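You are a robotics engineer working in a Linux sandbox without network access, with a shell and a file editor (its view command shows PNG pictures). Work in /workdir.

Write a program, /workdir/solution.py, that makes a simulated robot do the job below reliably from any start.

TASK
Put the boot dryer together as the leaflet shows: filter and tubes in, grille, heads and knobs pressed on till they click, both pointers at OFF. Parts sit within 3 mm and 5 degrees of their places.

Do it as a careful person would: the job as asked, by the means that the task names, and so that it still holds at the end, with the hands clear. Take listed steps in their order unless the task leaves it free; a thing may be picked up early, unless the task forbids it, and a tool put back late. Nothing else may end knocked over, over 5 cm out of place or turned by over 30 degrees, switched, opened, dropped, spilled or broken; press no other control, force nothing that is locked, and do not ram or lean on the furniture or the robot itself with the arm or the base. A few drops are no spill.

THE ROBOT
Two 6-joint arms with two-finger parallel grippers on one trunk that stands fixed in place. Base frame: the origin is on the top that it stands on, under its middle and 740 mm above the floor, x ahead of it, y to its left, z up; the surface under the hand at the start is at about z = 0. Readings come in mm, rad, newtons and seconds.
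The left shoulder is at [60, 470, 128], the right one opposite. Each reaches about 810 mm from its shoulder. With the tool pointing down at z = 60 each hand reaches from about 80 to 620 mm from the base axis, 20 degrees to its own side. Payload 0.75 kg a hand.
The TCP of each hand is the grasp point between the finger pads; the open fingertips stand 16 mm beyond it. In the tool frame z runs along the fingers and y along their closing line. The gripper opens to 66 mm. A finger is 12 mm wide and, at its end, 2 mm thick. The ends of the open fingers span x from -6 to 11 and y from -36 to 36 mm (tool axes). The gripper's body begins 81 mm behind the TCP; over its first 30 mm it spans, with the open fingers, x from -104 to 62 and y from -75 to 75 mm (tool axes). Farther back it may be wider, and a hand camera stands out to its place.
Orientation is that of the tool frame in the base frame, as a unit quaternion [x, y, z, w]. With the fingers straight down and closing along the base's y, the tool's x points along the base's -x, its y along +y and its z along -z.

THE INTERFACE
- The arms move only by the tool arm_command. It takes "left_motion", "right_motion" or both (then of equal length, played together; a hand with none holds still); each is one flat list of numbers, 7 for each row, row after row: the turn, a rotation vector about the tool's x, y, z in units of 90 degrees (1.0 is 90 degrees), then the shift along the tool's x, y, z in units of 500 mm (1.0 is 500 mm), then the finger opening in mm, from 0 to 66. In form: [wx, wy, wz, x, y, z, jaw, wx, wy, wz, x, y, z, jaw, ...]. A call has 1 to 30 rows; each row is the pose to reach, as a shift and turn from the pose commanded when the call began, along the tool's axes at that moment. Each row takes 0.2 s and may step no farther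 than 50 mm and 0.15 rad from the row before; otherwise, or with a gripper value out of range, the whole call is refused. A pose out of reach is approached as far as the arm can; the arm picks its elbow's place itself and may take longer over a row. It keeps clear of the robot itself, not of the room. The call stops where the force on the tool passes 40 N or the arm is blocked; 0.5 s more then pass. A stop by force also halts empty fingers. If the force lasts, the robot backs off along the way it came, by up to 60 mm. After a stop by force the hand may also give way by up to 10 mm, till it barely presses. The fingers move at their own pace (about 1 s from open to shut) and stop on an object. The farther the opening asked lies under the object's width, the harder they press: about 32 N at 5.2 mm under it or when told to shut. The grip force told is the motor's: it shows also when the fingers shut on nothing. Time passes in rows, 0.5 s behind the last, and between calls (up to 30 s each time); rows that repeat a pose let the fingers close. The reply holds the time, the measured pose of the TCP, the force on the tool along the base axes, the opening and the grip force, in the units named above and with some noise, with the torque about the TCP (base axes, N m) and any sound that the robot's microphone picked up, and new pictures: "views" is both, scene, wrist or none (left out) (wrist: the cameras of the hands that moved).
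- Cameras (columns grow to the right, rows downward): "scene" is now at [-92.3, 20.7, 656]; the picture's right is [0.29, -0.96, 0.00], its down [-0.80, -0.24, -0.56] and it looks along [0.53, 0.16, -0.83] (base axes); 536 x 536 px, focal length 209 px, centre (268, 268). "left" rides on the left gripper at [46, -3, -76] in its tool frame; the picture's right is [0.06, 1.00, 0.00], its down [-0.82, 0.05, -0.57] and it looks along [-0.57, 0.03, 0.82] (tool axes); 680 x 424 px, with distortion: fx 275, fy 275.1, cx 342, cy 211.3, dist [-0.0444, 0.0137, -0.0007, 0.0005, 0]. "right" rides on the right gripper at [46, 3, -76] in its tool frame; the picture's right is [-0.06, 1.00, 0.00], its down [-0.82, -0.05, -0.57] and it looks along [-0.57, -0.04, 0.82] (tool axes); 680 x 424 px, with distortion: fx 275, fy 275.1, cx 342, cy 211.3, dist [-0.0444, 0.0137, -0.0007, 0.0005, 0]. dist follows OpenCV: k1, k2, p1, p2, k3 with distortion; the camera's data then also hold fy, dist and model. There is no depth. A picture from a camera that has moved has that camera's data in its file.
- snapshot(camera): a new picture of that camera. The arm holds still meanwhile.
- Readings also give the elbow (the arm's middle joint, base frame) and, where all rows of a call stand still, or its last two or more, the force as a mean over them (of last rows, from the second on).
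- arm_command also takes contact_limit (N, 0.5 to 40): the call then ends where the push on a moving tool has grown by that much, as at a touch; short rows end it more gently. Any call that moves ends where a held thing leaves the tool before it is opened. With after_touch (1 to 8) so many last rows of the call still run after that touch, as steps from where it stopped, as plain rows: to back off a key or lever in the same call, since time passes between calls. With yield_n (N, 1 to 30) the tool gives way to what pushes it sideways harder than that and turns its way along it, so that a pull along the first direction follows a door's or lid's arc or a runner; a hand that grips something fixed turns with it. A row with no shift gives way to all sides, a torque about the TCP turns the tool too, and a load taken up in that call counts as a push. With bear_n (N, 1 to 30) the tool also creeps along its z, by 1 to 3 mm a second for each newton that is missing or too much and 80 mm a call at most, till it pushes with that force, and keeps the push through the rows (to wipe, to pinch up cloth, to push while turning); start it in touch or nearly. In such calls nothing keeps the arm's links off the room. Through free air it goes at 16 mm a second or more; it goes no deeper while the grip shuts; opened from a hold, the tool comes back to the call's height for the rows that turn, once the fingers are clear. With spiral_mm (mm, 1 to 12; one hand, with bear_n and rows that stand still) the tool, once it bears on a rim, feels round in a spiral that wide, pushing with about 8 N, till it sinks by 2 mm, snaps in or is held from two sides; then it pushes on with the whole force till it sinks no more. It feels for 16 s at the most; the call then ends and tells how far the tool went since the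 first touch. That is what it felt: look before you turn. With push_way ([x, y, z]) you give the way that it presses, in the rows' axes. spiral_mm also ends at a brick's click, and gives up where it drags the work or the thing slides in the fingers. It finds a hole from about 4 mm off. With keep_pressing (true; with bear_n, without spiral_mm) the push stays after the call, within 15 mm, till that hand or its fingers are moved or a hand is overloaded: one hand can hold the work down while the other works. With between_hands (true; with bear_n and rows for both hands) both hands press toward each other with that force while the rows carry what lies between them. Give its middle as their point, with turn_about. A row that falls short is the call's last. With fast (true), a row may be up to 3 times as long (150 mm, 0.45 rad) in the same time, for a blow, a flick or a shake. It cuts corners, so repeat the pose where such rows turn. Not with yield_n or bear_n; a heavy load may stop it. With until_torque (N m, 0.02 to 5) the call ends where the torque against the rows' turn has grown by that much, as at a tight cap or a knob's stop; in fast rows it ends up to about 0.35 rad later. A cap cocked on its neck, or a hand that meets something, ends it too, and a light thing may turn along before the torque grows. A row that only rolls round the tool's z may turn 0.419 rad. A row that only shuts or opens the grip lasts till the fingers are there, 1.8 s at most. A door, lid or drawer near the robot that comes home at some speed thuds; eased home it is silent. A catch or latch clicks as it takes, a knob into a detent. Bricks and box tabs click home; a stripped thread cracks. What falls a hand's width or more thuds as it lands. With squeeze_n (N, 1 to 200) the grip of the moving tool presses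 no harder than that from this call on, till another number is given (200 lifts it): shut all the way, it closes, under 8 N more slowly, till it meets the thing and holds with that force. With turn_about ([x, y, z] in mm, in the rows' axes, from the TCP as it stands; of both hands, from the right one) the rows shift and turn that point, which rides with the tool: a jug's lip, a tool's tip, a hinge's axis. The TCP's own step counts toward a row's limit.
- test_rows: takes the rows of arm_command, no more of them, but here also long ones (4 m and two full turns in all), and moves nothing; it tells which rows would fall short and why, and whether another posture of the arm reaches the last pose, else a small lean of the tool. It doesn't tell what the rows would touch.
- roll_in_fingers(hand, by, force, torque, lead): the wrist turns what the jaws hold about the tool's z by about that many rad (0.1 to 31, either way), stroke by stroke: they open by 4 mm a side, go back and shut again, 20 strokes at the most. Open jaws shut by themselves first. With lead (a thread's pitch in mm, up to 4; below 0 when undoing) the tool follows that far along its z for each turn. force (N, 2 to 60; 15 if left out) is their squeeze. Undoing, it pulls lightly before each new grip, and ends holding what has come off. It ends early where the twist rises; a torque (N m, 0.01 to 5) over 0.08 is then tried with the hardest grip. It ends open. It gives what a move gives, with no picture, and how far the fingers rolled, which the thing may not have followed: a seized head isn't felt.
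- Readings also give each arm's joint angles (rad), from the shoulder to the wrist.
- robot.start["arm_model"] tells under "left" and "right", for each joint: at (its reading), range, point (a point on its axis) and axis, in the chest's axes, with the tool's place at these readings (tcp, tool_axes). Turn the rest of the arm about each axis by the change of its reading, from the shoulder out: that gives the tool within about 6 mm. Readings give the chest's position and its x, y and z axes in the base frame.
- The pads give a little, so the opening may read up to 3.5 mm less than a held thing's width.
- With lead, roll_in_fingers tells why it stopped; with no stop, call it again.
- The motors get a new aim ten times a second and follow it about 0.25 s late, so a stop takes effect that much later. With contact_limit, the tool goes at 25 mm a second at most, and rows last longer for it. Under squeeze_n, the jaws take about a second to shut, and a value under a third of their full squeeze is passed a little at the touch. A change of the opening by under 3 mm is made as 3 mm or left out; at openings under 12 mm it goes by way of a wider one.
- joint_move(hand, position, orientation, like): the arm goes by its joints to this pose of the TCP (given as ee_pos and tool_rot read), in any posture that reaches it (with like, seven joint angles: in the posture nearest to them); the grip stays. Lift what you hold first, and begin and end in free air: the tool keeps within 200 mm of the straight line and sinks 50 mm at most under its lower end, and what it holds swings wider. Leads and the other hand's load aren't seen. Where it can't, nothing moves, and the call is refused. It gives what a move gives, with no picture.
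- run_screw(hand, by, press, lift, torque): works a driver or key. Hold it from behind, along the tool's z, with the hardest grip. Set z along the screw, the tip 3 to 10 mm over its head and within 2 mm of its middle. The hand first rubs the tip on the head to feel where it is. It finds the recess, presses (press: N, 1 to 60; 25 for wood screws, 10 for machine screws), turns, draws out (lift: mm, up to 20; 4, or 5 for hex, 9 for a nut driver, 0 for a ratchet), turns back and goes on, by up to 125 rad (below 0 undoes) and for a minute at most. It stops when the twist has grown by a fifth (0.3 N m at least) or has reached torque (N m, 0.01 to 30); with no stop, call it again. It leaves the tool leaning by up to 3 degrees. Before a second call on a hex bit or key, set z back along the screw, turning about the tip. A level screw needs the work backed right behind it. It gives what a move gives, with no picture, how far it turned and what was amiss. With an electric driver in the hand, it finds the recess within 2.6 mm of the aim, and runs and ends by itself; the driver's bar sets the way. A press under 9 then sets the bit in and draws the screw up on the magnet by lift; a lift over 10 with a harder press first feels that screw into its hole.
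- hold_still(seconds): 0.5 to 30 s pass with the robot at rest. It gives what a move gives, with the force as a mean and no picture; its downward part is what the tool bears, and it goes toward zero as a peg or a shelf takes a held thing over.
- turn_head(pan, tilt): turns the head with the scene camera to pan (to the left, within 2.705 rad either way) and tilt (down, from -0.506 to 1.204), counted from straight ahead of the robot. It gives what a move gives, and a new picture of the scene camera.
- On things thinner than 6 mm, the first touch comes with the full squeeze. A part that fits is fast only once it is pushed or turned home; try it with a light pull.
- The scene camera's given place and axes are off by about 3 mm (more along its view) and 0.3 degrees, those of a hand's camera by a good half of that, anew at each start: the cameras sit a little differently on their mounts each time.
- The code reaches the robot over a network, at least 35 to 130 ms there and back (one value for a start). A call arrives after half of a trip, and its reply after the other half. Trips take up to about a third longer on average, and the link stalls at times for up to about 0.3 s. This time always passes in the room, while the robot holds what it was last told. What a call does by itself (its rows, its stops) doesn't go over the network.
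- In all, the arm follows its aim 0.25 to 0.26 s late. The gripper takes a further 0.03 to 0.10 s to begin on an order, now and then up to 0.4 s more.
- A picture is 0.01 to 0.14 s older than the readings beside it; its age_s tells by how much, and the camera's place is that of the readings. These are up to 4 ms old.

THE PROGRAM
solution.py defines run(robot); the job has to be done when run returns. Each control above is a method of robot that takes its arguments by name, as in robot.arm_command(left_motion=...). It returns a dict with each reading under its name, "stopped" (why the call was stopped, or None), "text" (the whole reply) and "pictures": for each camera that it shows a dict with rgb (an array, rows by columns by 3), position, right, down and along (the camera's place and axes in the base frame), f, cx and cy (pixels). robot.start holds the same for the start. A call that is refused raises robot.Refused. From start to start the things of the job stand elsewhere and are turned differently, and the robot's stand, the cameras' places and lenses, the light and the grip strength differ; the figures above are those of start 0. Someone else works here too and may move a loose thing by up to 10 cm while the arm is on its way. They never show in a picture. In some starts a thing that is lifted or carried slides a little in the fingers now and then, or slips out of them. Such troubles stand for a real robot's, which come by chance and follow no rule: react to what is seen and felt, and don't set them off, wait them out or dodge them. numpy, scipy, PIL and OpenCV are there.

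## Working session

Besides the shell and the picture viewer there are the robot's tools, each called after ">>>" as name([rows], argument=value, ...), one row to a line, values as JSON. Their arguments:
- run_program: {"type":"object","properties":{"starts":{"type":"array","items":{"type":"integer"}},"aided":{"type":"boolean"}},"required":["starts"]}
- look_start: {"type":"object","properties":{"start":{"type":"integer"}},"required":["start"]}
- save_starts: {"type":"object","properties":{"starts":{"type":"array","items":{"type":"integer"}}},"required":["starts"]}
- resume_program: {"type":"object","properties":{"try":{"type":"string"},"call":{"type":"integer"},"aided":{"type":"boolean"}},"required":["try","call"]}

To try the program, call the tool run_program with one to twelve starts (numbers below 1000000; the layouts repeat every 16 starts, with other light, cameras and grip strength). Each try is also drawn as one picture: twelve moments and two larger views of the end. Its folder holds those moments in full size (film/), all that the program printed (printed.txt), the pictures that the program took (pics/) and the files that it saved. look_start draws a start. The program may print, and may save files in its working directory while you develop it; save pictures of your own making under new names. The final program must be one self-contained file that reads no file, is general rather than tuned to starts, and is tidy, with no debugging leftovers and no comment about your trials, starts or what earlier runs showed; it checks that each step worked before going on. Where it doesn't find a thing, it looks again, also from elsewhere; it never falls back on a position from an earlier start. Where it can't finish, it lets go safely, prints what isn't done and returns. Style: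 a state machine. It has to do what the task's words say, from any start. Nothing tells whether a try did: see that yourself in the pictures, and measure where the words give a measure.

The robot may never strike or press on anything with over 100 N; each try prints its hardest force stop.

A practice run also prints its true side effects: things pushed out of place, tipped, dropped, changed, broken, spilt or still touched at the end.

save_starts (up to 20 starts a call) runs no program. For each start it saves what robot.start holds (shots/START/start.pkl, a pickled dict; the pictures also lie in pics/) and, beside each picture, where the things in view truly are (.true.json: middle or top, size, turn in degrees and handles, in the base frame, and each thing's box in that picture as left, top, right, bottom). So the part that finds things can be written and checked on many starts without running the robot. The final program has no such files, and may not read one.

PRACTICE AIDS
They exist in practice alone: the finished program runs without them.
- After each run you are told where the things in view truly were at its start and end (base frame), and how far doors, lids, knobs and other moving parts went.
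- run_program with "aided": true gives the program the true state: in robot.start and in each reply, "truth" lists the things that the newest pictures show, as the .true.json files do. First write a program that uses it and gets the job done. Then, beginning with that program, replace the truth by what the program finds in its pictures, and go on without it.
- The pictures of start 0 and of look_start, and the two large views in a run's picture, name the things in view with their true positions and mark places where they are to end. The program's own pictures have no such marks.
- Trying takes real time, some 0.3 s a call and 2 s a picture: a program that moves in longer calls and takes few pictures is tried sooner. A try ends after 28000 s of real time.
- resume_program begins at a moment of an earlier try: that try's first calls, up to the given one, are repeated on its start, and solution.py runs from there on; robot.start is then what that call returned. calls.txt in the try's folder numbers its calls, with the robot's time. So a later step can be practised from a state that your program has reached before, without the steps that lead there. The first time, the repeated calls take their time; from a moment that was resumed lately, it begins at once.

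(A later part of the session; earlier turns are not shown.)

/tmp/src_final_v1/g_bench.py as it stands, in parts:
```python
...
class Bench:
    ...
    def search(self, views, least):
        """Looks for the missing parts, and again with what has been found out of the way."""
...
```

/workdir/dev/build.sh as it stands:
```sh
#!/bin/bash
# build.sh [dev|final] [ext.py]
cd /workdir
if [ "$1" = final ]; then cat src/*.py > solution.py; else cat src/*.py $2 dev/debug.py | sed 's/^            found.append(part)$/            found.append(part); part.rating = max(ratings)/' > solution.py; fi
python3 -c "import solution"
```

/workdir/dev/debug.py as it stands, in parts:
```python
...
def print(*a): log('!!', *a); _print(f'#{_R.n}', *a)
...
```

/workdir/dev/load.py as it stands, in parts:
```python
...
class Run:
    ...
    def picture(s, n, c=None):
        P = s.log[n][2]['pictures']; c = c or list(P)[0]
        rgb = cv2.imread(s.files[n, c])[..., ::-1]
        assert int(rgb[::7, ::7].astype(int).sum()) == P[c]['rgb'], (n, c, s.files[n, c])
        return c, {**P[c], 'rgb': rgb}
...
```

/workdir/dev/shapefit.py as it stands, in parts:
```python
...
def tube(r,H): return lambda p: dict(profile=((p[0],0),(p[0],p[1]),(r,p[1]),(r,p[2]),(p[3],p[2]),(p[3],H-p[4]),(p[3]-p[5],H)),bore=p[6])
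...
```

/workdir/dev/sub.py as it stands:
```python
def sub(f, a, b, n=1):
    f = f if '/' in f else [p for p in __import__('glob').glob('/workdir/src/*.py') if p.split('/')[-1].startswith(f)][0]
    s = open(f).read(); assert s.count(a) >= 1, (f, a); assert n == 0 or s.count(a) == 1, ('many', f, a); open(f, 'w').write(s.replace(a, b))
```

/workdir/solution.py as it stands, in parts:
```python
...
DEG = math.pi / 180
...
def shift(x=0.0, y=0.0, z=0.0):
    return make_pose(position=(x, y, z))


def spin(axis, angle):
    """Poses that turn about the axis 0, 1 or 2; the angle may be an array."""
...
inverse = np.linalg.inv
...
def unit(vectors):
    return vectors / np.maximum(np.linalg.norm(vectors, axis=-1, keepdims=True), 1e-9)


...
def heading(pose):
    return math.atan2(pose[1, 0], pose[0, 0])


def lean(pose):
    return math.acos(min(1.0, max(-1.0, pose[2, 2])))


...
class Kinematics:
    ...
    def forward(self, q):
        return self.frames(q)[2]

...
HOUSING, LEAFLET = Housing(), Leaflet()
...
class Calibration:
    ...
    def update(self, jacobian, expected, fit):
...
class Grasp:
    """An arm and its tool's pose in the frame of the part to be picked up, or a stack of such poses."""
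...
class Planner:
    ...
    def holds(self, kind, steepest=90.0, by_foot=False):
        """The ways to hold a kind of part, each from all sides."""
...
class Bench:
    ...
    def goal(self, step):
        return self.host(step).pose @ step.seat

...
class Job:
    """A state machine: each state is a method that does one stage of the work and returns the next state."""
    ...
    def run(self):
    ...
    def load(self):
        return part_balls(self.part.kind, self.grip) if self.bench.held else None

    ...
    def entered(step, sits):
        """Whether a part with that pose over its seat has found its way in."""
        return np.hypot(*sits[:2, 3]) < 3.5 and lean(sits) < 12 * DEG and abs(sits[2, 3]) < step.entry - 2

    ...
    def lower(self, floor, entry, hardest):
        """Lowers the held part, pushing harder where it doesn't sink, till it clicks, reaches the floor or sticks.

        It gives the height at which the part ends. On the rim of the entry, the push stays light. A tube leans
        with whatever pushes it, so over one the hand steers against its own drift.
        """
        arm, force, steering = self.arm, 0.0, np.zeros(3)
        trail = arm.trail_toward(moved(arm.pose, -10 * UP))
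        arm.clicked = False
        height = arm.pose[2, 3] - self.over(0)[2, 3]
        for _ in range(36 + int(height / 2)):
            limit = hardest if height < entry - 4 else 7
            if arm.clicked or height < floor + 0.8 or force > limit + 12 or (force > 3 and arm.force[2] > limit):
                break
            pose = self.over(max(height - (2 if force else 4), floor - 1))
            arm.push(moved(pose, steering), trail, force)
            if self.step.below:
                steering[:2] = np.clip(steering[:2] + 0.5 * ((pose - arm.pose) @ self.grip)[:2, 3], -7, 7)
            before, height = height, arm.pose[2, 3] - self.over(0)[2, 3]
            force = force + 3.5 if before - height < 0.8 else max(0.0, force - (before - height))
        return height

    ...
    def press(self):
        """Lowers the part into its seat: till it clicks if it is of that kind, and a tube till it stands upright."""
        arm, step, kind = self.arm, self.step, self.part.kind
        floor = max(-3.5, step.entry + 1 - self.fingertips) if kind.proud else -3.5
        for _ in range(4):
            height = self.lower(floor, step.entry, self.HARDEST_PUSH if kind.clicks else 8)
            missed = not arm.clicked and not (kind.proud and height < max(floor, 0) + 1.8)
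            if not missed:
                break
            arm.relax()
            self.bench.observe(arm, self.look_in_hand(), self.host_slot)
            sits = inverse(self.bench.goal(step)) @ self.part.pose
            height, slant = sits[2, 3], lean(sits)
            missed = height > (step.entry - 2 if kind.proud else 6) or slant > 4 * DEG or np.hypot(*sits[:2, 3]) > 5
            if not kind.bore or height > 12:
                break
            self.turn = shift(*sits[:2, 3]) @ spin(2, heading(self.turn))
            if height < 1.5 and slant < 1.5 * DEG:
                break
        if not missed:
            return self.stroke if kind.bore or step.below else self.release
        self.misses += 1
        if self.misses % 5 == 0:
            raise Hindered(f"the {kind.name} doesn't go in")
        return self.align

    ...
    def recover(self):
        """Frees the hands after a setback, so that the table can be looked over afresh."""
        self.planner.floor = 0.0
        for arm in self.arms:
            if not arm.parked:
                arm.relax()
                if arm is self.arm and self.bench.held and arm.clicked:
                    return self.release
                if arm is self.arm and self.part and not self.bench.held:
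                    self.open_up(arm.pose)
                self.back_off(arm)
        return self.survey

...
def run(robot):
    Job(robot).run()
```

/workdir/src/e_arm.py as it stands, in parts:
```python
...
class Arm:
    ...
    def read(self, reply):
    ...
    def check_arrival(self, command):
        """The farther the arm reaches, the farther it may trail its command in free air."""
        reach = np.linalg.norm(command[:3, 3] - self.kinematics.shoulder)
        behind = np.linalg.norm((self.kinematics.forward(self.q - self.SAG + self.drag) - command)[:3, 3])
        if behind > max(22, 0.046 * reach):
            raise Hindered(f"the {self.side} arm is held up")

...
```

```bash
cd /workdir && sed -n 80,276p src/f_plan.py; sed -n 28,160p src/g_bench.py; sed -n 60,110p src/b_shapes.py | grep -n "proud\|bore\|= Kind" 
```

```text
    def __init__(self, arms, things):
        self.arms, self.things = arms, things
        self.floor = self.whim = self.daring = 0.0
        self.shunned = []
        self.random = np.random.default_rng(0)

    def clearance(self, arm, q, gap, load=None, between=None, without=(), parked=False):
        """The least room round the arm for each of a stack of joint vectors.

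        The load is a set of balls in the tool's frame; the thing named by between may lie between the fingers.
        """
        elbow, wrist, tool = arm.kinematics.frames(q)
        shoulder, elbow, wrist = arm.kinematics.shoulder, elbow[:, None, :3, 3], wrist[:, None, :3, 3]
        balls = hand_balls(gap) if load is None else np.vstack([hand_balls(gap), load])
        hand = np.einsum("nij,kj->nki", tool[:, :3, :3], balls[:, :3]) + tool[:, None, :3, 3]
        shares = np.linspace(0.2, 1, 6)[:, None]
        points = np.concatenate([hand, shoulder + shares * (elbow - shoulder), wrist + shares * (elbow - wrist)], 1)
        radii = np.r_[balls[:, 3], np.full(12, 42.0)]

        room = np.min([points[..., 2], rod_distance(points, *POST), cylinder_distance(points, *POST_FOOT)], 0)
        for thing in self.things:
            if thing not in without:
                distance = thing_distance(points, thing)
                if thing is between:
                    distance[:, :20] = np.inf
                room = np.minimum(room, distance)
        for other in self.arms:
            if other is not arm:
                joints = other.kinematics.frames(other.rest if parked else other.kinematics.solve(other.pose))
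                corners = [other.kinematics.shoulder] + [frame[:3, 3] for frame in joints]
                for start, end, radius in zip(corners, corners[1:], (55, 55, 110)):
                    room = np.minimum(room, rod_distance(points, start, end, radius))
        own = np.min([cylinder_distance(hand, *shoulder[:2], 112, -10, 90), rod_distance(hand, shoulder, elbow, 45),
                      hand[..., 2] - self.floor], 0)
        room[:, :len(balls)] = np.minimum(room[:, :len(balls)], own)
        return (room - radii).min(1)

    def rate(self, arm, tracks, gap, slack=0.0, **options):
        """The cost of each track (a short run of tool poses); infinite where the arm can't follow it freely."""
        q = arm.kinematics.solve(tracks)
        margin = arm.margin(q).min(1)
        good = (margin > -0.015 * slack) & (np.abs(np.diff(q, axis=1)).max((1, 2), initial=0) < 0.9)
        cost = np.full(len(tracks), np.inf)
        if good.any():
            q, margin = q[good], margin[good]
            room = self.clearance(arm, q.reshape(-1, 6), gap, parked=True, **options).reshape(len(q), -1).min(1)
            strain = 4 * np.maximum(0.3 - margin, 0) + 0.5 * np.abs(q[..., 3]).max(1) + 0.1 * np.abs(q[..., 5]).max(1)
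            cost[good] = np.where(room > self.ROOM - slack, 30 / np.clip(room, 1, 25) + strain, np.inf)
        return cost

    def pick_costs(self, arm, part, tools, slack=0.0):
        poses = part.pose @ tools
        tracks = np.stack([poses @ shift(z=-self.STANDOFF), poses @ shift(z=-30), poses, moved(poses, (0, 0, 45))], 1)
        level, cost = np.abs(poses[:, 2, 1]) < 0.12, np.full(len(tools), np.inf)
        cost[level] = self.rate(arm, tracks[level], opening_for(part.kind), self.daring + slack, between=part)
        for failed in self.shunned:
            apart = np.abs(poses - failed)
            cost += 6 * ((apart[:, :3, :3].max((1, 2)) < 0.4) & (apart[:, :3, 3].max(1) < 25))
        return cost

    def place_costs(self, arm, part, goal, tools, slack=0.0):
        poses = moved(goal, part.kind.proud * UP) @ tools
        tracks = np.stack([moved(poses, (0, 0, 65)), moved(poses, (0, 0, 30)), poses, poses @ shift(z=-50)], 1)
        level, cost = np.abs(poses[:, 2, 1]) < 0.2, np.full(len(tools), np.inf)
        cost[level] = self.rate(arm, tracks[level], opening_for(part.kind), slack, without=(part,))
        return cost

    def holds(self, kind, steepest=90.0, by_foot=False):
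        """The ways to hold a kind of part, each from all sides."""
        holds, end = [], kind.flip if by_foot else np.eye(4)
        tilts = self.TILTS[np.abs(self.TILTS) <= steepest * DEG]
        for tilt, arm, tips in itertools.product(tilts, self.arms, kind.grips):
            tool = grip_pose(tilt, tips)
            foot_unseen = unit(inverse(tool @ arm.mount)[:3, 3])[2] < math.cos(37 * DEG)
            cost = 1.5 * abs(tilt - 15 * DEG) + 1.5 * (tilt < 0) + 2.5 * foot_unseen + self.random.uniform(0, self.whim)
            holds.append(Grasp(arm, end @ spin(2, self.BEARINGS) @ tool, cost))
        return holds

    def misturn(self, part):
        """What it costs for a part to arrive turned by each of the bearings."""
        return np.abs(wrap(self.BEARINGS)) * 4 + 3 * (self.BEARINGS > 0) if part.aimed else 0 * self.BEARINGS

    def grasp(self, part, goal, holds=None):
        """The best grasp that takes the part to the goal, or None."""
        best = Grasp(None, None, np.inf)
        for hold in self.holds(part.kind, part.kind.steepest) if holds is None else holds:
            cost = hold.cost + (self.pick_costs(hold.arm, part, hold.tool) if hold.cost + 2.4 < best.cost else np.inf)
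            if np.min(cost) + 1.2 < best.cost:
                placing = self.place_costs(hold.arm, part, goal, hold.tool)
                cost += [(np.roll(placing, -side) + self.misturn(part)).min() for side in range(len(placing))]
                if cost.min() < best.cost:
                    best = Grasp(hold.arm, hold.tool[cost.argmin()], cost.min())
        return best if best.arm else None

    def arrival(self, arm, part, goal, tool):
        """The turn about its axis with which the held part is best set down at the goal, or None."""
        turns = spin(2, self.BEARINGS)
        cost = self.place_costs(arm, part, goal, turns @ tool, slack=3.0) + self.misturn(part)
        return turns[cost.argmin()] if cost.min() < np.inf else None

    def rests(self, part):
        """Poses at free spots of the table where the part may be put aside, standing ones first."""
        spots = grid(np.arange(130, 460, 30), np.arange(-330, 340, 30), [20])
        room = np.min([thing_distance(spots, thing) for thing in self.things if thing is not part]
                      + [rod_distance(spots, *POST)]
                      + [cylinder_distance(spots, *arm.kinematics.shoulder[:2], 140, 0, 90) for arm in self.arms], 0)
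        worth, chosen = np.minimum(room, 130) - 0.1 * np.linalg.norm(spots - part.pose[:3, 3], axis=1), []
        for index in np.argsort(-worth):
            apart = np.linalg.norm(spots[chosen] - spots[index], axis=1)
            if room[index] > part.kind.radius + 35 and (apart > 85).all():
                chosen.append(index)
        standing = [shift(*spots[index, :2]) for index in chosen[:8]]
        lying = shift(z=part.kind.radius) @ spin(1, math.pi / 2) @ inverse(part.kind.middle)
        return standing + [shift(*spots[index, :2]) @ spin(2, angle) @ lying
                           for index in chosen[:4] if room[index] > part.kind.height / 2 + 30
                           for angle in np.arange(8) * math.pi / 4]

    def ways_aside(self, part, rests):
        """Those of the rests that the part can be taken to, each with its grasp."""
        holds = [hold for hold in self.holds(part.kind) + self.holds(part.kind, by_foot=True)
                 if self.pick_costs(hold.arm, part, hold.tool).min() < np.inf]
        for rest in rests:
            grasp = self.grasp(part, rest, holds)
            if grasp:
                yield grasp, rest

    def clear_away(self, part, neighbour):
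        """A grasp and a rest that take the part well away from its neighbour, or None."""
        rests = [rest for rest in self.rests(part) if thing_distance(rest[:3, 3], neighbour) > 160]
        return next(self.ways_aside(part, rests), None)

    def relay(self, part, goal):
        """A grasp and a rest on the table from which the part can go on to the goal or be stood up; or None."""
        kind, start, plans = part.kind, part.pose, []
        holds = [hold for hold in self.holds(kind, kind.steepest)
                 if self.place_costs(hold.arm, part, goal, hold.tool).min() < np.inf]
        for grasp, rest in self.ways_aside(part, self.rests(part)):
            if plans and lean(rest) > 1:
                break
            part.pose = rest
            onward = self.grasp(part, goal, holds) or (
                lean(rest) > 1 and not kind.bore and self.grasp(part, shift(*rest[:2, 3]), self.holds(kind)))
            part.pose = start
            if onward:
                plans.append((grasp.cost + onward.cost, grasp, rest))
        return min(plans, key=lambda plan: plan[0])[1:] if plans else None

    def blocked_by(self, part, goal, others):
        """Whether the part could be taken if the others weren't there."""
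        everything = list(self.things)
        self.things[:] = [thing for thing in everything if thing not in others]
        free = self.grasp(part, goal) or self.relay(part, goal)
        self.things[:] = everything
        return bool(free)

    def route(self, arm, goal, gap, load=None, without=()):
        """Joint readings that lead to the tool pose with room to spare, or None."""
        start, end = arm.kinematics.solve(arm.pose), arm.kinematics.solve(goal)
        ends = arm.kinematics.forward(np.array([start, end]))[:, :3, 3]
        snug = self.clearance(arm, np.array([start, end]), gap, load, without=without)

        def cost(first, last):
            reach = np.abs(last - first) @ (550, 550, 400, 150, 200, 100)
            q = np.linspace(first, last, 3 + int(reach / 25))
            away = np.linalg.norm(arm.kinematics.forward(q)[:, None, :3, 3] - ends, axis=-1)
            needed = np.minimum((snug - 4 + 0.25 * np.maximum(away - 15, 0)).min(1), 28)
            return reach + 150 if (self.clearance(arm, q, gap, load, without=without) > needed).all() else np.inf

        if cost(start, end) < np.inf:
            return [arm.calibration.readings_for(arm, goal)]
        exits, entries = [(0.0, start)], [(0.0, end)]
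        for attempt in range(8):
            for anchor, found, other in ((start, exits, end), (end, entries, start)):
                for via in self.detours(arm, anchor, other, attempt):
                    found.append((cost(anchor, via), via))
                found[:] = sorted((item for item in found if item[0] < np.inf), key=lambda item: item[0])
            pairs = sorted(((a + b + np.abs(p - r) @ (550, 550, 400, 150, 200, 100), i, j)
                            for i, (a, p) in enumerate(exits) for j, (b, r) in enumerate(entries)))
            tried = pairs[:40] + [pairs[k] for k in np.sort(self.random.choice(len(pairs), min(60, len(pairs)), False))]
            for _, i, j in tried:
                if cost(exits[i][1], entries[j][1]) < np.inf:
                    vias = [exits[i][1]] * (i > 0) + [entries[j][1]] * (j > 0) + [end]
                    return [arm.calibration.readings_for(arm, arm.kinematics.forward(via)) for via in vias]
        return None

    def detours(self, arm, anchor, other, attempt):
        """Postures above the anchor, straight up at first and then scattered."""
        pose = arm.kinematics.forward(anchor)
        if attempt == 0:
            vias = arm.kinematics.solve(np.array([moved(pose, (0, 0, rise)) for rise in (40, 80, 130, 190, 260)]))
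        else:
            vias = anchor + self.random.uniform(0, 0.6, (14, 1)) * (other - anchor)
            vias += self.random.normal((0, -0.3, 0, 0, 0, 0), (0.1, 0.2, 0.25, 0.1, 0.2, 0.1), (14, 6)) \
                * (0.7 + 0.2 * attempt)
        return vias[arm.margin(vias) > 0]




class Bench:
    """What is known of the things on the table, kept up to date from the pictures."""
    SURE, LIKELY = 1.15, 0.95

    def __init__(self, robot, arms, calibration):
        self.robot, self.arms, self.calibration = robot, arms, calibration
        self.steps = leaflet_steps()
        self.missing = [step.kind for step in self.steps]
        self.things = []
        self.dryer = self.leaflet = self.held = None

    @property
    def loose(self):
        placed_already = [self.dryer, self.leaflet, self.held] + [step.part for step in self.steps]
        return [thing for thing in self.things if thing not in placed_already]

    def host(self, step):
        return step.below.part if step.below else self.dryer

    def goal(self, step):
        return self.host(step).pose @ step.seat

    def follow_dryer(self):
        for step in self.steps:
            if step.part:
                step.part.pose = self.goal(step) @ step.sits

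    def lose(self, part):
        self.things.remove(part)
        self.missing.append(part.kind)
        for step in self.steps:
            if step.part is part:
                step.part = None

    def mask_robot(self, view, looking=None):
        post = [(*POST[1] * share, 21) for share in np.linspace(0, 0.85, 8)]
        pieces = [circle(0, 0, 56, 0)[:, :3], ball_points(post)]
        for arm in self.arms:
            x, y, _ = shoulder = arm.kinematics.shoulder
            pieces += [np.vstack([circle(x, y, radius, z)[:, :3] for radius, z in ((118, 0), (118, 14), (80, 120))]),
                       grid([x - 250, x - 60], [y - 70, y + 70], [0, 40])]
            elbow, wrist, tool = arm.kinematics.frames(arm.kinematics.solve(arm.pose))
            pieces.append(ball_points([(*shoulder, 50), (*elbow[:3, 3], 90)]))
            if arm is not looking:
                hand = hand_balls(arm.gap)
                hand = np.c_[apply(tool, hand[:, :3]), np.maximum(hand[:, 3], 4) + 8]
                fore = [(*elbow[:3, 3], 55), (*wrist[:3, 3], 55)]
                pieces += [ball_points(balls) for balls in (fore, hand[:10], hand[10:20], hand[20:])]
        for piece in pieces:
            view.covered |= view.hull(piece)
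        return view

    def scene(self):
        return self.mask_robot(View(self.robot.snapshot(camera="scene")["pictures"]["scene"]))

    def dryer_stayed(self, view):
        """False if the picture shows that the dryer isn't where it is thought to be."""
        view.blockers = self.things
        fit = fit_thing(view, self.dryer, spread(3, 3, 0.1, 0.001, 0.001, 0.012))
        return not fit or fit.count < 80 or (fit.matched > 0.55 and np.linalg.norm(fit.twist[:2]) < 7)

    def find_fixtures(self, view):
        """Looks for the dryer and the leaflet where they aren't known or have moved; tells whether both are known."""
        if not self.dryer:
            pose = Finder(view, []).find_dryer(PartSearch.MIDDLE, PartSearch.REACH, np.arange(0, 360, 8) * DEG)
            if pose is None:
                return False
            self.dryer = Thing(HOUSING, pose)
            self.things.append(self.dryer)
            self.calibration.watch("dryer", self.dryer, spread(1, 1, 0.1, 0.001, 0.001, 0.006))
        elif not self.dryer_stayed(view):
            before = self.dryer.pose
            pose = Finder(view, []).find_dryer(before[:2, 3], 160, heading(before) + np.arange(-48, 49, 8) * DEG)
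            if pose is None:
                return False
            self.dryer.pose = pose
            self.calibration.watch("dryer", self.dryer, spread(2.5, 2.5, 0.1, 0.001, 0.001, 0.012))
            self.follow_dryer()
        if not self.leaflet:
            pose = Finder(view, [self.dryer]).find_leaflet(self.dryer.pose[:2, 3], 400)
            if pose is None:
                return False
            self.leaflet = Thing(LEAFLET, pose)
            self.things.append(self.leaflet)
        return True

    def shows(self, view, part):
        """False if the picture shows that the part isn't where it is thought to be."""
        finder = Finder(view, [thing for thing in self.things if thing is not part])
        finder.taken, core = cv2.dilate(finder.taken, None), spine(part.kind, part.pose)
        likeness = view.lookup(cv2.dilate(finder.maps[part.kind.colour], None), view.project(core))
        if (likeness[finder.sharpness(core) > 0] > 0.3).all():
            return True
        fit = refine_pose(view, part, doubt_about(part, 2, 0.02), np.zeros(6))
        return bool(fit) and fit.matched > 0.55

    def review(self, view):
        """Counts the parts that have gone from their places as missing."""
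        finder = Finder(view, [self.dryer])
        gone = [step for step in self.steps if step.part and step.kind.bore and finder.vacant(self.goal(step))]
        gone += [step for step in self.steps if step.part and step.below in gone]
        for part in [step.part for step in gone] + [part for part in self.loose if not self.shows(view, part)]:
            self.lose(part)

    def search(self, views, least):
        """Looks for the missing parts, and again with what has been found out of the way."""
        seats = [(step.kind, self.goal(step)) for step in self.steps if self.host(step) and not step.part]
        found = PartSearch(views, self.things, seats).find(self.missing, least) if self.missing else []
        for part in found:
            self.missing.remove(part.kind)
            self.things.append(part)
        if found:
            self.search(views, least)

    def observe(self, arm, view, slot):
        """Corrects the arm's errors and a watched thing's pose by a picture from the hand.

        It tells whether the thing shows in its place, and gives None if too little of that place is in view.
        """
        view.blockers, view.pose = self.things, arm.pose @ arm.mount
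        jacobian, expected = self.calibration.expectation(arm, slot)
        fit = fit_thing(view, self.calibration.watched[slot], expected)
        if not fit or fit.count < 40:
            return None
        if fit.matched < 0.5:
            return False
        self.calibration.update(jacobian, expected, fit)
        view.pose = arm.pose @ arm.mount
        return True


32:FILTER = Kind("air filter", "blue", ((19.6, 0), (21, 1.5), (21, 20.5), (19.6, 22)), (10,), steepest=45, proud=5)
33:GRILLE = Kind("filter grille", "black", ((29, 0), (29, 27)), (7,),
35:HEAT_KNOB = Kind("heat knob", "red", KNOB, (5,), ((4.8, 0),), steepest=45, clicks=True, pointer=True)
36:TIMER_KNOB = Kind("timer knob", "white", KNOB, (5,), ((4.8, 0),), steepest=45, clicks=True, pointer=True)
37:GLOVE_TUBE = Kind("glove tube", "white",
39:                  (50, 68), bore=9)
40:BOOT_TUBE = Kind("boot tube", "white",
42:                 (100, 122), bore=13.6)
43:GLOVE_HEAD = Kind("glove head", "teal", ((21, 0), (21, 46)), (14,), ((13.2, 0),), clicks=True)
44:BOOT_HEAD = Kind("boot head", "orange", ((27, 0), (27, 50)), (16,), ((17.7, 0),), clicks=True)
```

```bash
cd /workdir && python3 - <<'E'
import glob,re,collections
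ent={'air filter':12,'filter grille':12,'heat knob':15,'timer knob':15,'glove tube':22,'boot tube':22,'glove head':15.6,'boot head':15.8}
C=collections.defaultdict(list); odd=[]
for f in sorted(glob.glob('runs/03[026]_*/trace.txt')):
    L=open(f).read().split('\n'); cur=None
    for i,l in enumerate(L):
        m=re.match(r'#\d+ t=\S+ cpu=\d+ APPROACH (\w+) (\w+ \w+)@.* tilt (-?\d+)',l)
        if m: cur=m.groups()
        if re.match(r'#\d+ t=\S+ cpu=\d+ PRESS',l):
            P=[]; j=i+1
            while not L[j].startswith(('#','!!')):
                m=re.search(r'push (\d+) h=(\S+) off \[\s*(\S+)\s+(\S+?)\s*\]',L[j])
                if m: P.append(tuple(map(float,m.groups())))
                j+=1
            e=ent[cur[1]]
            rim=max([b[0] for a,b in zip(P,P[1:]) if a[1]>e-4]+[0])
            nxt=L[j].split()[-1]
            C[cur[1]].append(rim)
            if nxt=='ALIGN' or rim>9: odd.append((f[5:-10],cur,rim,nxt,[(p[0],p[1]) for p in P][:12]))
for k,v in C.items(): print(k,sorted(collections.Counter(v).items()))
for o in odd: print(o)
E
grep -h " ARR " runs/036_*/trace.txt | awk '{b=int($5/100); n[b]++; if($7>m[b])m[b]=$7; if ($7>16) c[b]++} END{for(b in n)print b*100,n[b],m[b],c[b]}' | sort -n; grep -h " ARR " runs/036_*/trace.txt | awk '$7>18' | head -20; cat dev/plantest.py | head -50
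```

```text
air filter [(0.0, 26), (4.0, 4), (5.0, 1), (8.0, 2), (9.0, 1)]
filter grille [(0.0, 23), (4.0, 9), (5.0, 2), (6.0, 1), (9.0, 1), (12.0, 1)]
heat knob [(0, 32), (4.0, 4), (5.0, 1), (6.0, 1), (9.0, 1)]
timer knob [(0.0, 31), (4.0, 7), (5.0, 1), (7.0, 3), (10.0, 1)]
glove tube [(0, 48), (4.0, 7), (5.0, 2), (6.0, 4), (7.0, 3), (8.0, 3), (12.0, 1), (13.0, 1)]
boot tube [(0.0, 35), (4.0, 16), (5.0, 1), (6.0, 3), (7.0, 6), (8.0, 1), (9.0, 3), (10.0, 4), (12.0, 2), (13.0, 1)]
glove head [(0.0, 51), (4.0, 2), (5.0, 2), (6.0, 2), (7.0, 3), (8.0, 2), (9.0, 3), (12.0, 1)]
boot head [(0.0, 54), (4.0, 5), (6.0, 1), (7.0, 1), (8.0, 3), (10.0, 1), (15.0, 1)]
('030_start65', ('left', 'heat knob', '10'), 0.0, 'ALIGN', [(0.0, 13.9), (0.0, 13.9)])
('030_start65', ('left', 'timer knob', '10'), 0.0, 'ALIGN', [(0.0, 13.4), (0.0, 11.7), (0.0, 11.0)])
('030_start66', ('right', 'timer knob', '20'), 0.0, 'ALIGN', [(0.0, 15.1), (0.0, 11.7), (0.0, 11.2)])
('030_start68', ('right', 'timer knob', '10'), 0.0, 'ALIGN', [(0.0, 14.9), (0.0, 11.8), (0.0, 11.1)])
('030_start68', ('left', 'boot tube', '20'), 10.0, 'STROKE', [(0.0, 21.9), (0.0, 20.1), (0.0, 19.6), (4.0, 19.5), (7.0, 18.8), (10.0, 15.8), (8.0, 13.0), (5.0, 13.0), (8.0, 7.8), (3.0, 4.8), (0.0, 2.9), (0.0, 0.9)])
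('030_start69', ('left', 'timer knob', '20'), 10.0, 'RELEASE', [(0.0, 16.7), (0.0, 17.1), (4.0, 16.5), (7.0, 15.9), (10.0, 12.8), (7.0, 10.1), (5.0, 8.2), (3.0, 8.2), (6.0, 5.4), (4.0, 5.4), (7.0, 3.1), (5.0, 3.5)])
('030_start70', ('left', 'boot tube', '20'), 10.0, 'STROKE', [(0.0, 21.0), (0.0, 18.4), (0.0, 18.4), (4.0, 18.5), (7.0, 18.5), (10.0, 15.9), (8.0, 15.7), (11.0, 13.2), (9.0, 10.8), (7.0, 6.2), (2.0, 6.6), (5.0, 1.8)])
('030_start71', ('left', 'boot tube', '10'), 7.0, 'ALIGN', [(0.0, 23.9), (4.0, 23.9), (7.0, 22.6)])
('030_start71', ('left', 'boot tube', '10'), 7.0, 'ALIGN', [(0.0, 22.8), (0.0, 22.7), (4.0, 22.7), (7.0, 22.7)])
('030_start73', ('right', 'boot head', '37'), 10.0, 'STROKE', [(0.0, 18.3), (4.0, 15.2), (0.0, 15.6), (4.0, 14.4), (3.0, 16.7), (6.0, 16.3), (10.0, 11.9), (5.0, 13.3), (9.0, 9.1), (4.0, 11.3), (8.0, 9.4), (6.0, 8.0)])
('030_start74', ('left', 'boot tube', '20'), 12.0, 'ALIGN', [(0.0, 24.0), (4.0, 21.9), (1.0, 21.9), (5.0, 21.9), (8.0, 21.9), (12.0, 21.8)])
('030_start75', ('left', 'glove tube', '37'), 12.0, 'STROKE', [(0.0, 24.0), (4.0, 21.0), (0.0, 22.1), (4.0, 21.0), (3.0, 20.9), (6.0, 20.1), (10.0, 19.1), (9.0, 19.1), (12.0, 8.8), (2.0, 4.0), (0.0, 0.8), (0.0, 0.8)])
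('030_start75', ('left', 'boot tube', '20'), 10.0, 'STROKE', [(0.0, 20.7), (0.0, 20.3), (4.0, 20.3), (7.0, 19.8), (10.0, 17.6), (8.0, 15.4), (6.0, 15.0), (10.0, 9.0), (4.0, 6.1), (1.0, 4.5), (0.0, 1.7), (0.0, 1.7)])
('032_start101', ('left', 'timer knob', '20'), 4.0, 'ALIGN', [(0.0, 17.6), (0.0, 15.6), (0.0, 14.0), (0.0, 13.8), (4.0, 13.8)])
('032_start69', ('left', 'air filter', '20'), 8.0, 'ALIGN', [(0.0, 14.8), (4.0, 12.0), (1.0, 12.1), (4.0, 12.0), (8.0, 12.0)])
('032_start69', ('right', 'filter grille', '20'), 0.0, 'ALIGN', [(0.0, 11.4), (0.0, 11.2)])
('032_start77', ('right', 'filter grille', '20'), 0.0, 'ALIGN', [(0.0, 12.2), (0.0, 12.1)])
('032_start77', ('left', 'glove tube', '44'), 13.0, 'STROKE', [(0.0, 22.4), (0.0, 21.8), (4.0, 20.4), (2.0, 20.5), (6.0, 19.8), (9.0, 19.6), (13.0, 8.0), (1.0, 5.4), (0.0, 4.0), (0.0, 3.1), (0.0, 2.5), (4.0, 1.5)])
('032_start85', ('left', 'boot tube', '10'), 12.0, 'ALIGN', [(0.0, 25.0), (4.0, 24.9), (7.0, 24.2), (10.0, 22.2), (9.0, 22.2), (12.0, 22.1)])
('036_start124', ('left', 'filter grille', '20'), 12.0, 'RELEASE', [(0.0, 13.5), (4.0, 11.3), (1.0, 11.2), (5.0, 10.8), (8.0, 10.1), (12.0, 5.3), (7.0, 3.1), (5.0, 2.9), (8.0, 0.7), (6.0, 0.7), (10.0, 0.5), (13.0, 0.5)])
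('036_start124', ('left', 'boot head', '40'), 15.0, 'ALIGN', [(0.0, 18.4), (4.0, 16.0), (1.0, 16.2), (5.0, 15.9), (8.0, 15.9), (12.0, 15.9), (15.0, 7.8), (7.0, 7.9), (10.0, 7.8), (14.0, 7.3), (17.0, 7.2), (21.0, 7.3)])
('036_start125', ('right', 'timer knob', '10'), 0.0, 'ALIGN', [(0.0, 13.2), (0.0, 12.3), (0.0, 12.2)])
('036_start125', ('left', 'glove tube', '44'), 8.0, 'ALIGN', [(0.0, 25.5), (4.0, 23.0), (1.0, 22.5), (4.0, 22.2), (8.0, 22.2)])
('036_start125', ('left', 'boot tube', '20'), 9.0, 'ALIGN', [(0.0, 26.5), (4.0, 26.2), (7.0, 24.4), (5.0, 24.1), (9.0, 22.3), (7.0, 21.5)])
('036_start125', ('left', 'glove head', '10'), 12.0, 'STROKE', [(0.0, 18.1), (4.0, 16.3), (2.0, 18.4), (5.0, 18.4), (9.0, 17.9), (12.0, 10.3), (4.0, 10.5), (8.0, 8.1), (6.0, 5.6), (3.0, 5.5), (7.0, 4.6), (6.0, 4.7)])
('036_start127', ('right', 'timer knob', '10'), 0.0, 'ALIGN', [(0.0, 14.7), (0.0, 13.0), (0.0, 11.4), (0.0, 11.1)])
('036_start127', ('left', 'boot tube', '55'), 9.0, 'ALIGN', [(0.0, 24.4), (4.0, 22.6), (2.0, 22.5), (5.0, 22.6), (9.0, 22.6)])
('036_start132', ('left', 'heat knob', '30'), 0.0, 'ALIGN', [(0.0, 14.3), (0.0, 13.9)])
('036_start132', ('left', 'heat knob', '30'), 0.0, 'ALIGN', [(0.0, 15.8), (0.0, 14.0), (0.0, 13.7)])
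('036_start132', ('left', 'heat knob', '30'), 4.0, 'ALIGN', [(0.0, 16.1), (0.0, 14.8), (0.0, 14.8), (4.0, 14.8)])
('036_start132', ('left', 'heat knob', '30'), 4.0, 'ALIGN', [(0.0, 14.5), (0.0, 14.5), (4.0, 14.4)])
('036_start132', ('left', 'boot tube', '20'), 10.0, 'STROKE', [(0.0, 24.1), (0.0, 20.6), (0.0, 19.5), (0.0, 19.0), (4.0, 18.2), (3.0, 18.3), (6.0, 18.1), (10.0, 14.4), (6.0, 9.9), (1.0, 10.0), (5.0, 8.4), (3.0, 8.3)])
('036_start133', ('right', 'filter grille', '20'), 0.0, 'ALIGN', [(0.0, 13.2), (0.0, 11.0), (0.0, 10.5)])
('036_start134', ('right', 'timer knob', '20'), 0.0, 'ALIGN', [(0.0, 14.7), (0.0, 12.6), (0.0, 12.4)])
('036_start134', ('right', 'timer knob', '20'), 0.0, 'ALIGN', [(0.0, 12.0), (0.0, 11.5)])
('036_start135', ('left', 'timer knob', '10'), 0.0, 'ALIGN', [(0.0, 15.7), (0.0, 13.5), (0.0, 11.5), (0.0, 11.2)])
('036_start135', ('left', 'boot tube', '10'), 13.0, 'STROKE', [(0.0, 25.3), (4.0, 24.1), (2.0, 24.2), (6.0, 24.6), (9.0, 24.5), (13.0, 20.0), (8.0, 19.2), (12.0, 13.4), (6.0, 11.4), (4.0, 9.6), (2.0, 6.9), (0.0, 6.9)])
100 29 5.1 
200 290 6.0 
300 519 8.2 
400 642 10.3 
500 967 29.1 2
600 347 23.1 1
700 2 4.1 
   ARR #578 left reach 591 behind 21.2 [ 3.2 -0.9 21. ] F [ 3.1 -4.4 18.2]
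   ARR #579 left reach 589 behind 29.1 [ 2.7 -1.3 29. ] F [-0.2  0.8 16.7]
   ARR #540 right reach 690 behind 23.1 [  2.4  -1.8 -22.9] F [ 0.8  1.  -2.6]
from bench import *
from core import *
import time
from multiprocessing import Pool
def world(i):
    st,T=shot(i); cal=Calibration()
    class Rb: start=st
    arms=[Arm(Rb,s,cal) for s in ('left','right')]
    for a in arms: a.q=a.rest.copy()
    seen={}
    for j in SHOTS:
        if j%16==i%16:
            for f in glob.glob(f'/workdir/shots/{j}/pics/*.true.json'):
                J=json.load(open(f))
                for o in (J if isinstance(J,list) else J.get('things',J)):
                    if o['name'] in KINDS and abs(o['centre'][1])<560 and o['centre'][0]<800 and not(o['name']=='leaflet' and np.linalg.norm(np.array(o['centre'][:2])-T[0]['centre'][:2])>330): seen[o['name'],round(o['centre'][0]/8),round(o['centre'][1]/8)]=o
    W=[]
    for t in things(seen.values()):
        if any(w.kind is t.kind and np.linalg.norm(w.pose[:3,3]-t.pose[:3,3])<20 for w in W): continue
        W.append(t)
    for t in W:
        if t.o['tilt']>45: t.pose=shift(*t.o["centre"][:2],t.kind.radius)@spin(2,(t.o["yaw"]+FLIP*180)*DEG)@spin(1,math.pi/2)@inverse(t.kind.middle)
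        if getattr(t.kind,'pointer',0): t.aimed=True
    d=[t for t in W if t.kind is HOUSING][0]
    if not any(t.kind is LEAFLET for t in W): W.append(Thing(LEAFLET,d.pose@shift(y=125)))
    return arms,W,d
FLIP=int(os.environ.get('FLIP',0))
def stroke(P,g,p,turn):
    ways=np.arange(0,30,2); poses=np.array([moved(p.pose@turn@g.tool,-w*UP) for w in ways]); r=P.clearance(g.arm,g.arm.kinematics.solve(poses),2*p.kind.radius,between=p)
    return '(z%.0f s%d m%.2f)'%(g.tool[2,3],ways[np.cumprod(r>3)>0].max(initial=-1),g.arm.margin(g.arm.kinematics.solve(poses[11])))
def one(i):
    arms,W,d=world(i); P=Planner(arms,W); done=[]; line='%2d n=%d'%(i,len(W)); t0=time.time()
    S=[(FILTER,[(0,-38,66)]),(GRILLE,[(0,-38,66)]),(HEAT_KNOB,[(-68,-48,66)]),(TIMER_KNOB,[(68,-48,66)]),(GLOVE_TUBE,[(-124,3,66),(124,3,66)]),(BOOT_TUBE,[(-60,43,66),(60,43,66)]),(GLOVE_HEAD,[(-124,3,160.4),(124,3,160.4)]),(BOOT_HEAD,[(-60,43,215.2),(60,43,215.2)])]
    for k,seats in S:
        for it in range(6):
            if not seats: break
            O=[(P.grasp(p,d.pose@shift(*s)),p,s) for p in W if p.kind is k and p not in done for s in seats]
            if not O: line+=' absent'; break
            G=[o for o in O if o[0]]
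            if G:
                g,p,s=min(G,key=lambda o:o[0].cost); turn=P.arrival(g.arm,p,d.pose@shift(*s),g.tool); p.pose=d.pose@shift(*s); done.append(p); seats.remove(s)
                line+=' %s%d/%.0f'%(g.arm.side[0],round(180-lean(g.tool)/DEG),g.cost)+(stroke(P,g,p,turn) if k.bore else '')+('t%.0f'%(heading(turn)/DEG) if p.aimed and abs(heading(turn))>.01 else '')
            else:
                for _,p,s in O:
                    r=P.relay(p,d.pose@shift(*s))
                    if r: p.pose=r[1]; line+=' [relay %s %s%d %s%s]'%(k.name,r[0].arm.side[0],round(180-lean(r[0].tool)/DEG),r[1][:2,3].round(),'L'*int(lean(r[1])>1)); break
                else:
                    line+=' [NONE %s]'%k.name; break
    return line+' t=%.0f'%(time.time()-t0)
if __name__=='__main__':
```

```bash
cd /workdir && head -c 1500 dev/rep.py; echo; echo ----; head -c 1500 dev/rel_make.py; echo ----; sed -n 40,60p src/b_shapes.py; sed -n '/^class Kind/,/^FILTER/p' src/b_shapes.py | head -50
```

```text
# ================= release stress test (development) =================
_count, _verify, _let_go, _ease, _rrng, _stat = {}, Job.verify, Job.let_go, Arm.ease_grip, np.random.default_rng(5), []
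def _own(j):
    c = apply(j.part.pose, (0, 0, j.part.kind.height / 2)); T = [o for o in _R.truth if o['name'] == j.part.kind.name]
    return min(T, key=lambda o: np.linalg.norm(o['centre'] - c)) if T else dict(tilt=-1, centre=[0, 0, 0])
def _all(): return [(o['name'], np.array(o['centre']), o['tilt']) for o in _R.truth if 'tube' in o['name'] or 'dryer' in o['name'] or 'head' in o['name']]
def ease_grip(self): self.t0 = _own(_J)['tilt']; _ease(self)
Arm.ease_grip = ease_grip
def let_go(self):
    if self.aside is not None or not (self.part.kind.bore or self.step.below): return _let_go(self)
    self.arm.relax(); pre, me = _all(), _own(self); est = lean(inverse(self.bench.goal(self.step)) @ self.part.pose) / DEG
    self.open_up(self.arm.pose, 55); mid = _all(); _let_go(self); post = _all()
    worst = max(min(np.abs(c - d).sum() + abs(t - u) * (np.abs(c - me['centre']).sum() > 0) for n2, d, u in pre if n2 == n) - 6 * (n == self.part.kind.name or 'tube' in n and bool(self.step.below)) * (np.hypot(*(c - me['centre'])[:2]) < 15) for L in (mid, post) for n, c, t in L if any(p[0] == n for p in pre))
    log(f"   #{_R.n} REL {self.part.kind.name} before {getattr(self.arm, 't0', -1) if self.part.kind.bore else -1} tilt {me['tilt']} est {est:.1f} z {me['centre'][2]} after {_own(self)['tilt']} 
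----
import sys
body = open(sys.argv[1]).read().strip().replace('\n', '\n    ')
open('/workdir/solution.py', 'w').write(open('/workdir/dev/rel_exp.py').read().replace('SEED', sys.argv[2] if len(sys.argv) > 2 else '1').replace('BODY', body))
----
    @property
    def flip(self):
        """The turn that sets the part on its head."""
        return shift(z=self.height) @ spin(0, math.pi)

    def edges(self, eye):
        pieces = [circle(0, 0, radius, z) for radius, z in self.profile]
        pieces += [flanks(*solid, eye) for solid in self.solids]
        if self.bore:
            pieces.append(circle(0, 0, self.bore, self.height))
        return np.vstack(pieces)


class Marked:
    """A kind of part with its marks among its edges, unless the eye sees them edge-on."""

    def __init__(self, kind):
        self.kind, self.solids = kind, kind.solids

    def edges(self, eye):
        marks = [circle(0, 0, radius, z) for radius, z in self.kind.marks if abs(unit(eye - z * UP)[2]) > 0.25]
class Kind:
    """A round part. Its profile lists the corners (radius, z) of its outer wall from the bottom up.

    The marks are further circles (radius, z) that tell its ends apart. The grips are heights for the fingertips.
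    A part that sinks deeper than they can follow is let go proud of its seat. Steepest is the most, in degrees,
    that the hand may lean to put it in.
    """
    name: str
    colour: str
    profile: tuple
    grips: tuple
    marks: tuple = ()
    bore: float = 0.0
    steepest: float = 90.0
    clicks: bool = False
    pointer: bool = False
    proud: float = 0.0

    @property
    def radius(self):
        return max(radius for radius, _ in self.profile)

    @property
    def height(self):
        return self.profile[-1][1]

    @property
    def solids(self):
        """The upright cylinders (x, y, radius, bottom, top) that fill the part."""
        return [(0.0, 0.0, min(below, above), bottom, top)
                for (below, bottom), (above, top) in zip(self.profile, self.profile[1:]) if top > bottom]

    @property
    def middle(self):
        return shift(z=self.height / 2)

    @property
    def flip(self):
        """The turn that sets the part on its head."""
        return shift(z=self.height) @ spin(0, math.pi)

    def edges(self, eye):
        pieces = [circle(0, 0, radius, z) for radius, z in self.profile]
        pieces += [flanks(*solid, eye) for solid in self.solids]
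        if self.bore:
            pieces.append(circle(0, 0, self.bore, self.height))
        return np.vstack(pieces)


class Marked:
```

```bash
cd /workdir && python3 - <<'E'
import sys; sys.path.insert(0,'dev')
from sub import sub
sub('e_', '''        """The farther the arm reaches, the farther it may trail its command in free air."""
        reach = np.linalg.norm(command[:3, 3] - self.kinematics.shoulder)
        behind = np.linalg.norm((self.kinematics.forward(self.q - self.SAG + self.drag) - command)[:3, 3])
        if behind > max(22, 0.046 * reach):
''', '''        """A stretched arm may hang well below its command in free air, so that counts for less."""
        x, y, z = (self.kinematics.forward(self.q - self.SAG + self.drag) - command)[:3, 3]
        if math.hypot(x, y, max(z, -0.55 * z)) > 19:
''')
sub('f_', '''            foot_unseen = unit(inverse(tool @ arm.mount)[:3, 3])[2] < math.cos(37 * DEG)
            cost = 1.5 * abs(tilt - 15 * DEG) + 1.5 * (tilt < 0) + 2.5 * foot_unseen + self.random.uniform(0, self.whim)
            holds.append(Grasp(arm, end @ spin(2, self.BEARINGS) @ tool, cost))
''', '''            camera = tool @ arm.mount
            foot_unseen = unit(inverse(camera)[:3, 3])[2] < math.cos(37 * DEG)
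            seat_hidden = np.hypot(*camera[:2, 3]) < kind.radius + 4
            cost = 1.5 * abs(tilt - 15 * DEG) + 1.5 * (tilt < 0) + 2.5 * foot_unseen + 6 * seat_hidden
            holds.append(Grasp(arm, end @ spin(2, self.BEARINGS) @ tool, cost + self.random.uniform(0, self.whim)))
''')
sub('h_', '''            limit = hardest if height < entry - 4 else 7
            if arm.clicked or height < floor + 0.8 or force > limit + 12 or (force > 3 and arm.force[2] > limit):
''', '''            limit, asked = (hardest, hardest + 12) if height < entry - 4 else (7, 13)
            if arm.clicked or height < floor + 0.8 or force > asked or (force > 3 and arm.force[2] > limit):
''')
sub('h_', '''        """Lowers the part into its seat: till it clicks if it is of that kind, and a tube till it stands upright."""
''', '''        """Lowers the part into its seat: till it clicks if it is of that kind, and a tube till it stands upright.

        A head that sticks part way is set straight where it is, since lifting it might draw its tube out.
        """
''')
sub('h_', '''            if not kind.bore or height > 12:
                break
            self.turn = shift(*sits[:2, 3]) @ spin(2, heading(self.turn))
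            if height < 1.5 and slant < 1.5 * DEG:
                break
        if not missed:
            return self.stroke if kind.bore or step.below else self.release
''', '''            if not (kind.bore or step.below) or height > 12:
                break
            if kind.bore:
                self.turn = shift(*sits[:2, 3]) @ spin(2, heading(self.turn))
            if height < 1.5 and slant < 1.5 * DEG:
                break
        if not missed:
            return self.stroke if kind.bore or step.below else self.release
        if self.on_tube:
            return self.release
''')
sub('h_', '''    @property
    def deliver(self):
''', '''    @property
    def on_tube(self):
        """Whether the held part is a head that has gone some way onto its tube."""
        if not (self.step.below and self.deliver == self.carry):
            return False
        sits = inverse(self.bench.goal(self.step)) @ self.arm.pose @ self.grip
        return np.hypot(*sits[:2, 3]) < 12 and abs(sits[2, 3]) < 12

    @property
    def deliver(self):
''')
sub('h_', '''lean(sits) < 12 * DEG and abs(sits[2, 3]) < step.entry - 2''', '''lean(sits) < 16 * DEG and abs(sits[2, 3]) < step.entry - 2''')
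sub('h_', '''                if arm is self.arm and self.bench.held and arm.clicked:
                    return self.release
''', '''                placing = arm is self.arm and self.bench.held and self.deliver == self.carry
                if placing and (arm.clicked or self.on_tube):
                    return self.release
''')
E
cat > dev/freeze.py <<'E'
"""freeze.py RUN CALL STATE: replays a dev run's own solution.py offline and pickles the Job at that state's entry."""
import sys, os, pickle, types, tempfile
sys.path.insert(0, '/workdir/dev')
from load import *
R = Run(sys.argv[1]); N = int(sys.argv[2]); os.chdir(tempfile.mkdtemp())
m = types.ModuleType('frozen'); sys.modules['frozen'] = m; exec(open(R.dir + '/solution.py').read(), m.__dict__)
def full(n):
    r = dict(R.log[n][2])
    if r.get('pictures'): r['pictures'] = {c: R.picture(n, c)[1] for c in r['pictures']}
    return r
class Robot:
    start = full(0); n = 0
    class Refused(Exception): pass
    def __getattr__(s, name):
        def call(**kw):
            s.n += 1; a, k, _ = R.log[s.n]
            assert a == name and all(np.allclose(k[x], kw[x], atol=2e-3) for x in k if 'motion' in x), (s.n, a, name)
            return full(s.n)
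        return call
class P(pickle.Pickler):
    def persistent_id(s, o):
        if o is m._R: return 'robot'
        if isinstance(o, m.Kind) or o is m.HOUSING or o is m.LEAFLET: return 'kind ' + o.name
f = getattr(m.Job, sys.argv[3])
def stop(j):
    if m._R.n >= N:
        P(open(f'/tmp/frozen_{sys.argv[1]}_{m._R.n}.pkl', 'wb')).dump(j); print('frozen at', m._R.n); os._exit(0)
    return f(j)
stop.__name__ = f.__name__; setattr(m.Job, sys.argv[3], stop)
m.run(Robot())
E
cat > dev/thaw.py <<'E'

import pickle as _pickle
def _thaw(self, robot):
    kinds = {k.name: k for k in globals().values() if isinstance(k, Kind) or k is HOUSING or k is LEAFLET}
    class U(_pickle.Unpickler):
        def persistent_load(s, i): return robot if i == 'robot' else kinds[i[5:]]
        def find_class(s, mod, name): return globals()[name] if mod == 'frozen' else super().find_class(mod, name)
    self.__dict__.update(U(open(THAW[0], 'rb')).load().__dict__)
    Job.stow = lambda j: getattr(j, THAW[1])
Job.__init__ = _thaw
E
(python3 dev/freeze.py 036_start124 572 align & python3 dev/freeze.py 036_start124 552 press & python3 dev/freeze.py 036_start124 485 choose; wait) 2>&1 | tail; ls -la /tmp/frozen*
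```

```text
-rw-r--r-- 1 agent agent 7539864 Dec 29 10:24 /tmp/frozen_036_start124_485.pkl
-rw-r--r-- 1 agent agent 7540016 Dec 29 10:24 /tmp/frozen_036_start124_552.pkl
-rw-r--r-- 1 agent agent 7540016 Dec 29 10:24 /tmp/frozen_036_start124_572.pkl
```

```bash
cd /workdir && (cat dev/thaw.py; echo "THAW = ('/tmp/frozen_036_start124_572.pkl', 'press')") > /tmp/ext.py && dev/build.sh dev /tmp/ext.py
```

```text
(no output)
```

>>> resume_program(try="036_start124", call=572, aided=true)

```text
start 124: the program ran to its end; ended at 841 s after 18 calls; force stops 0; side effects: none; picture: runs/037_start124/film.png
truly, at the start (base frame, mm): dryer base middle [403.0, 96.0, 44.0], turned -95.0 degrees; air filter middle [240.0, 314.0, 11.0], turned -125.0 degrees; boot tube middle [353.0, 488.0, 83.0], turned 89.0 degrees; boot tube middle [363.0, 372.0, 83.0], turned 179.0 degrees; glove tube middle [249.0, 434.0, 55.0], turned 59.0 degrees; glove tube middle [395.0, 303.0, 55.0], turned -60.0 degrees; filter grille middle [221.0, 23.0, 14.0], turned -174.0 degrees; heat knob middle [254.0, -57.0, 11.0], turned -79.0 degrees; timer knob middle [201.0, -166.0, 11.0], turned -8.0 degrees; boot head middle [159.0, 192.0, 25.0], turned -106.0 degrees; boot head middle [165.0, 367.0, 25.0], turned 157.0 degrees; glove head middle [291.0, -165.0, 23.0], turned -143.0 degrees; glove head middle [118.0, -1.0, 23.0], turned 138.0 degrees
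truly, at the end (base frame, mm): dryer base middle [403.0, 96.0, 44.0], turned -95.0 degrees; air filter middle [367.0, 99.0, 77.0], turned 116.0 degrees; boot tube middle [443.0, 33.0, 149.0], turned 47.0 degrees; boot tube middle [453.0, 152.0, 149.0], turned 144.0 degrees; glove tube middle [419.0, 219.0, 121.0], turned -61.0 degrees; glove tube middle [398.0, -27.0, 121.0], turned 43.0 degrees; filter grille middle [367.0, 99.0, 80.0], turned -148.0 degrees; heat knob middle [363.0, 168.0, 77.0], turned -95.0 degrees; timer knob middle [351.0, 32.0, 77.0], turned -94.0 degrees; boot head middle [453.0, 152.0, 240.0], turned -33.0 degrees; boot head middle [443.0, 33.0, 240.0], turned 3.0 degrees; glove head middle [398.0, -27.0, 183.0], turned -106.0 degrees; glove head middle [419.0, 219.0, 183.0], turned -180.0 degrees
#18 The boot dryer is put together.
calls 18 cpu 1
```

```bash
cd /workdir && cat runs/037_start124/trace.txt | cut -c1-200 | head -60
```

```text
#0 t=0 cpu=1 PRESS
   #1 push 0 h=7.1 off [ 2.2 -0.7] F [-4.4  5.5 -2.2] gap 52.2
   #2 push 4 h=6.9 off [ 2.  -0.3] F [-1.6  2.2  2.2] gap 52.2
   #3 push 7 h=6.4 off [ 2.7 -0.7] F [ 1.8 -1.7  6.4] gap 52.2
   #4 push 10 h=5.0 off [ 3.3 -1.5] F [-0.1  0.4  8.4] gap 52.2
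   #5 push 9 h=4.6 off [ 3.9 -2. ] F [ 4.3 -4.6 14.6] gap 52.2
   #6 push 13 h=4.3 off [ 3.5 -1.7] F [ 3.4 -5.  16.5] gap 52.2
   #7 push 16 h=3.9 off [ 3.2 -1.4] F [ 2.4 -2.  15.9] gap 52.2
   #8 t=820.8 arm_command {} | heard: snap
   #8 push 20 h=0.0 off [ 2.1 -0.9] F [ 5.2 -5.7 20.8] gap 52.2
#8 t=820.8 cpu=1 STROKE
#14 t=829.6 cpu=1 VERIFY
   #15 fit dryer base: m=0.92 n=96 s=0.53 d=[0.8 2.2 0.4] [ 0.2 -0.   0.1]
   #15 fit boot head: m=1.00 n=64 s=0.56 d=[-0.6 -0.1 -1.5] [-0.3  0.4  0. ]
   RESULT boot head@[440.2  33.7 238.8] lean 1 yaw -155.2 rel [ 0.2  0.4 -1.4] survey turn -120.0  truth [443.0, 33.0, 240.0] yaw 3.0 tilt 0
#15 t=829.6 cpu=1 SURVEY
   #18 fit-scene dryer base: m=0.93 n=281 s=0.63 d=[-1.   0.5 -0. ] [-0.  -0.   0.3]
#18 t=841.1 cpu=1 CALIBRATE
#18 t=841.1 cpu=1 CHOOSE
!! The boot dryer is put together.
```

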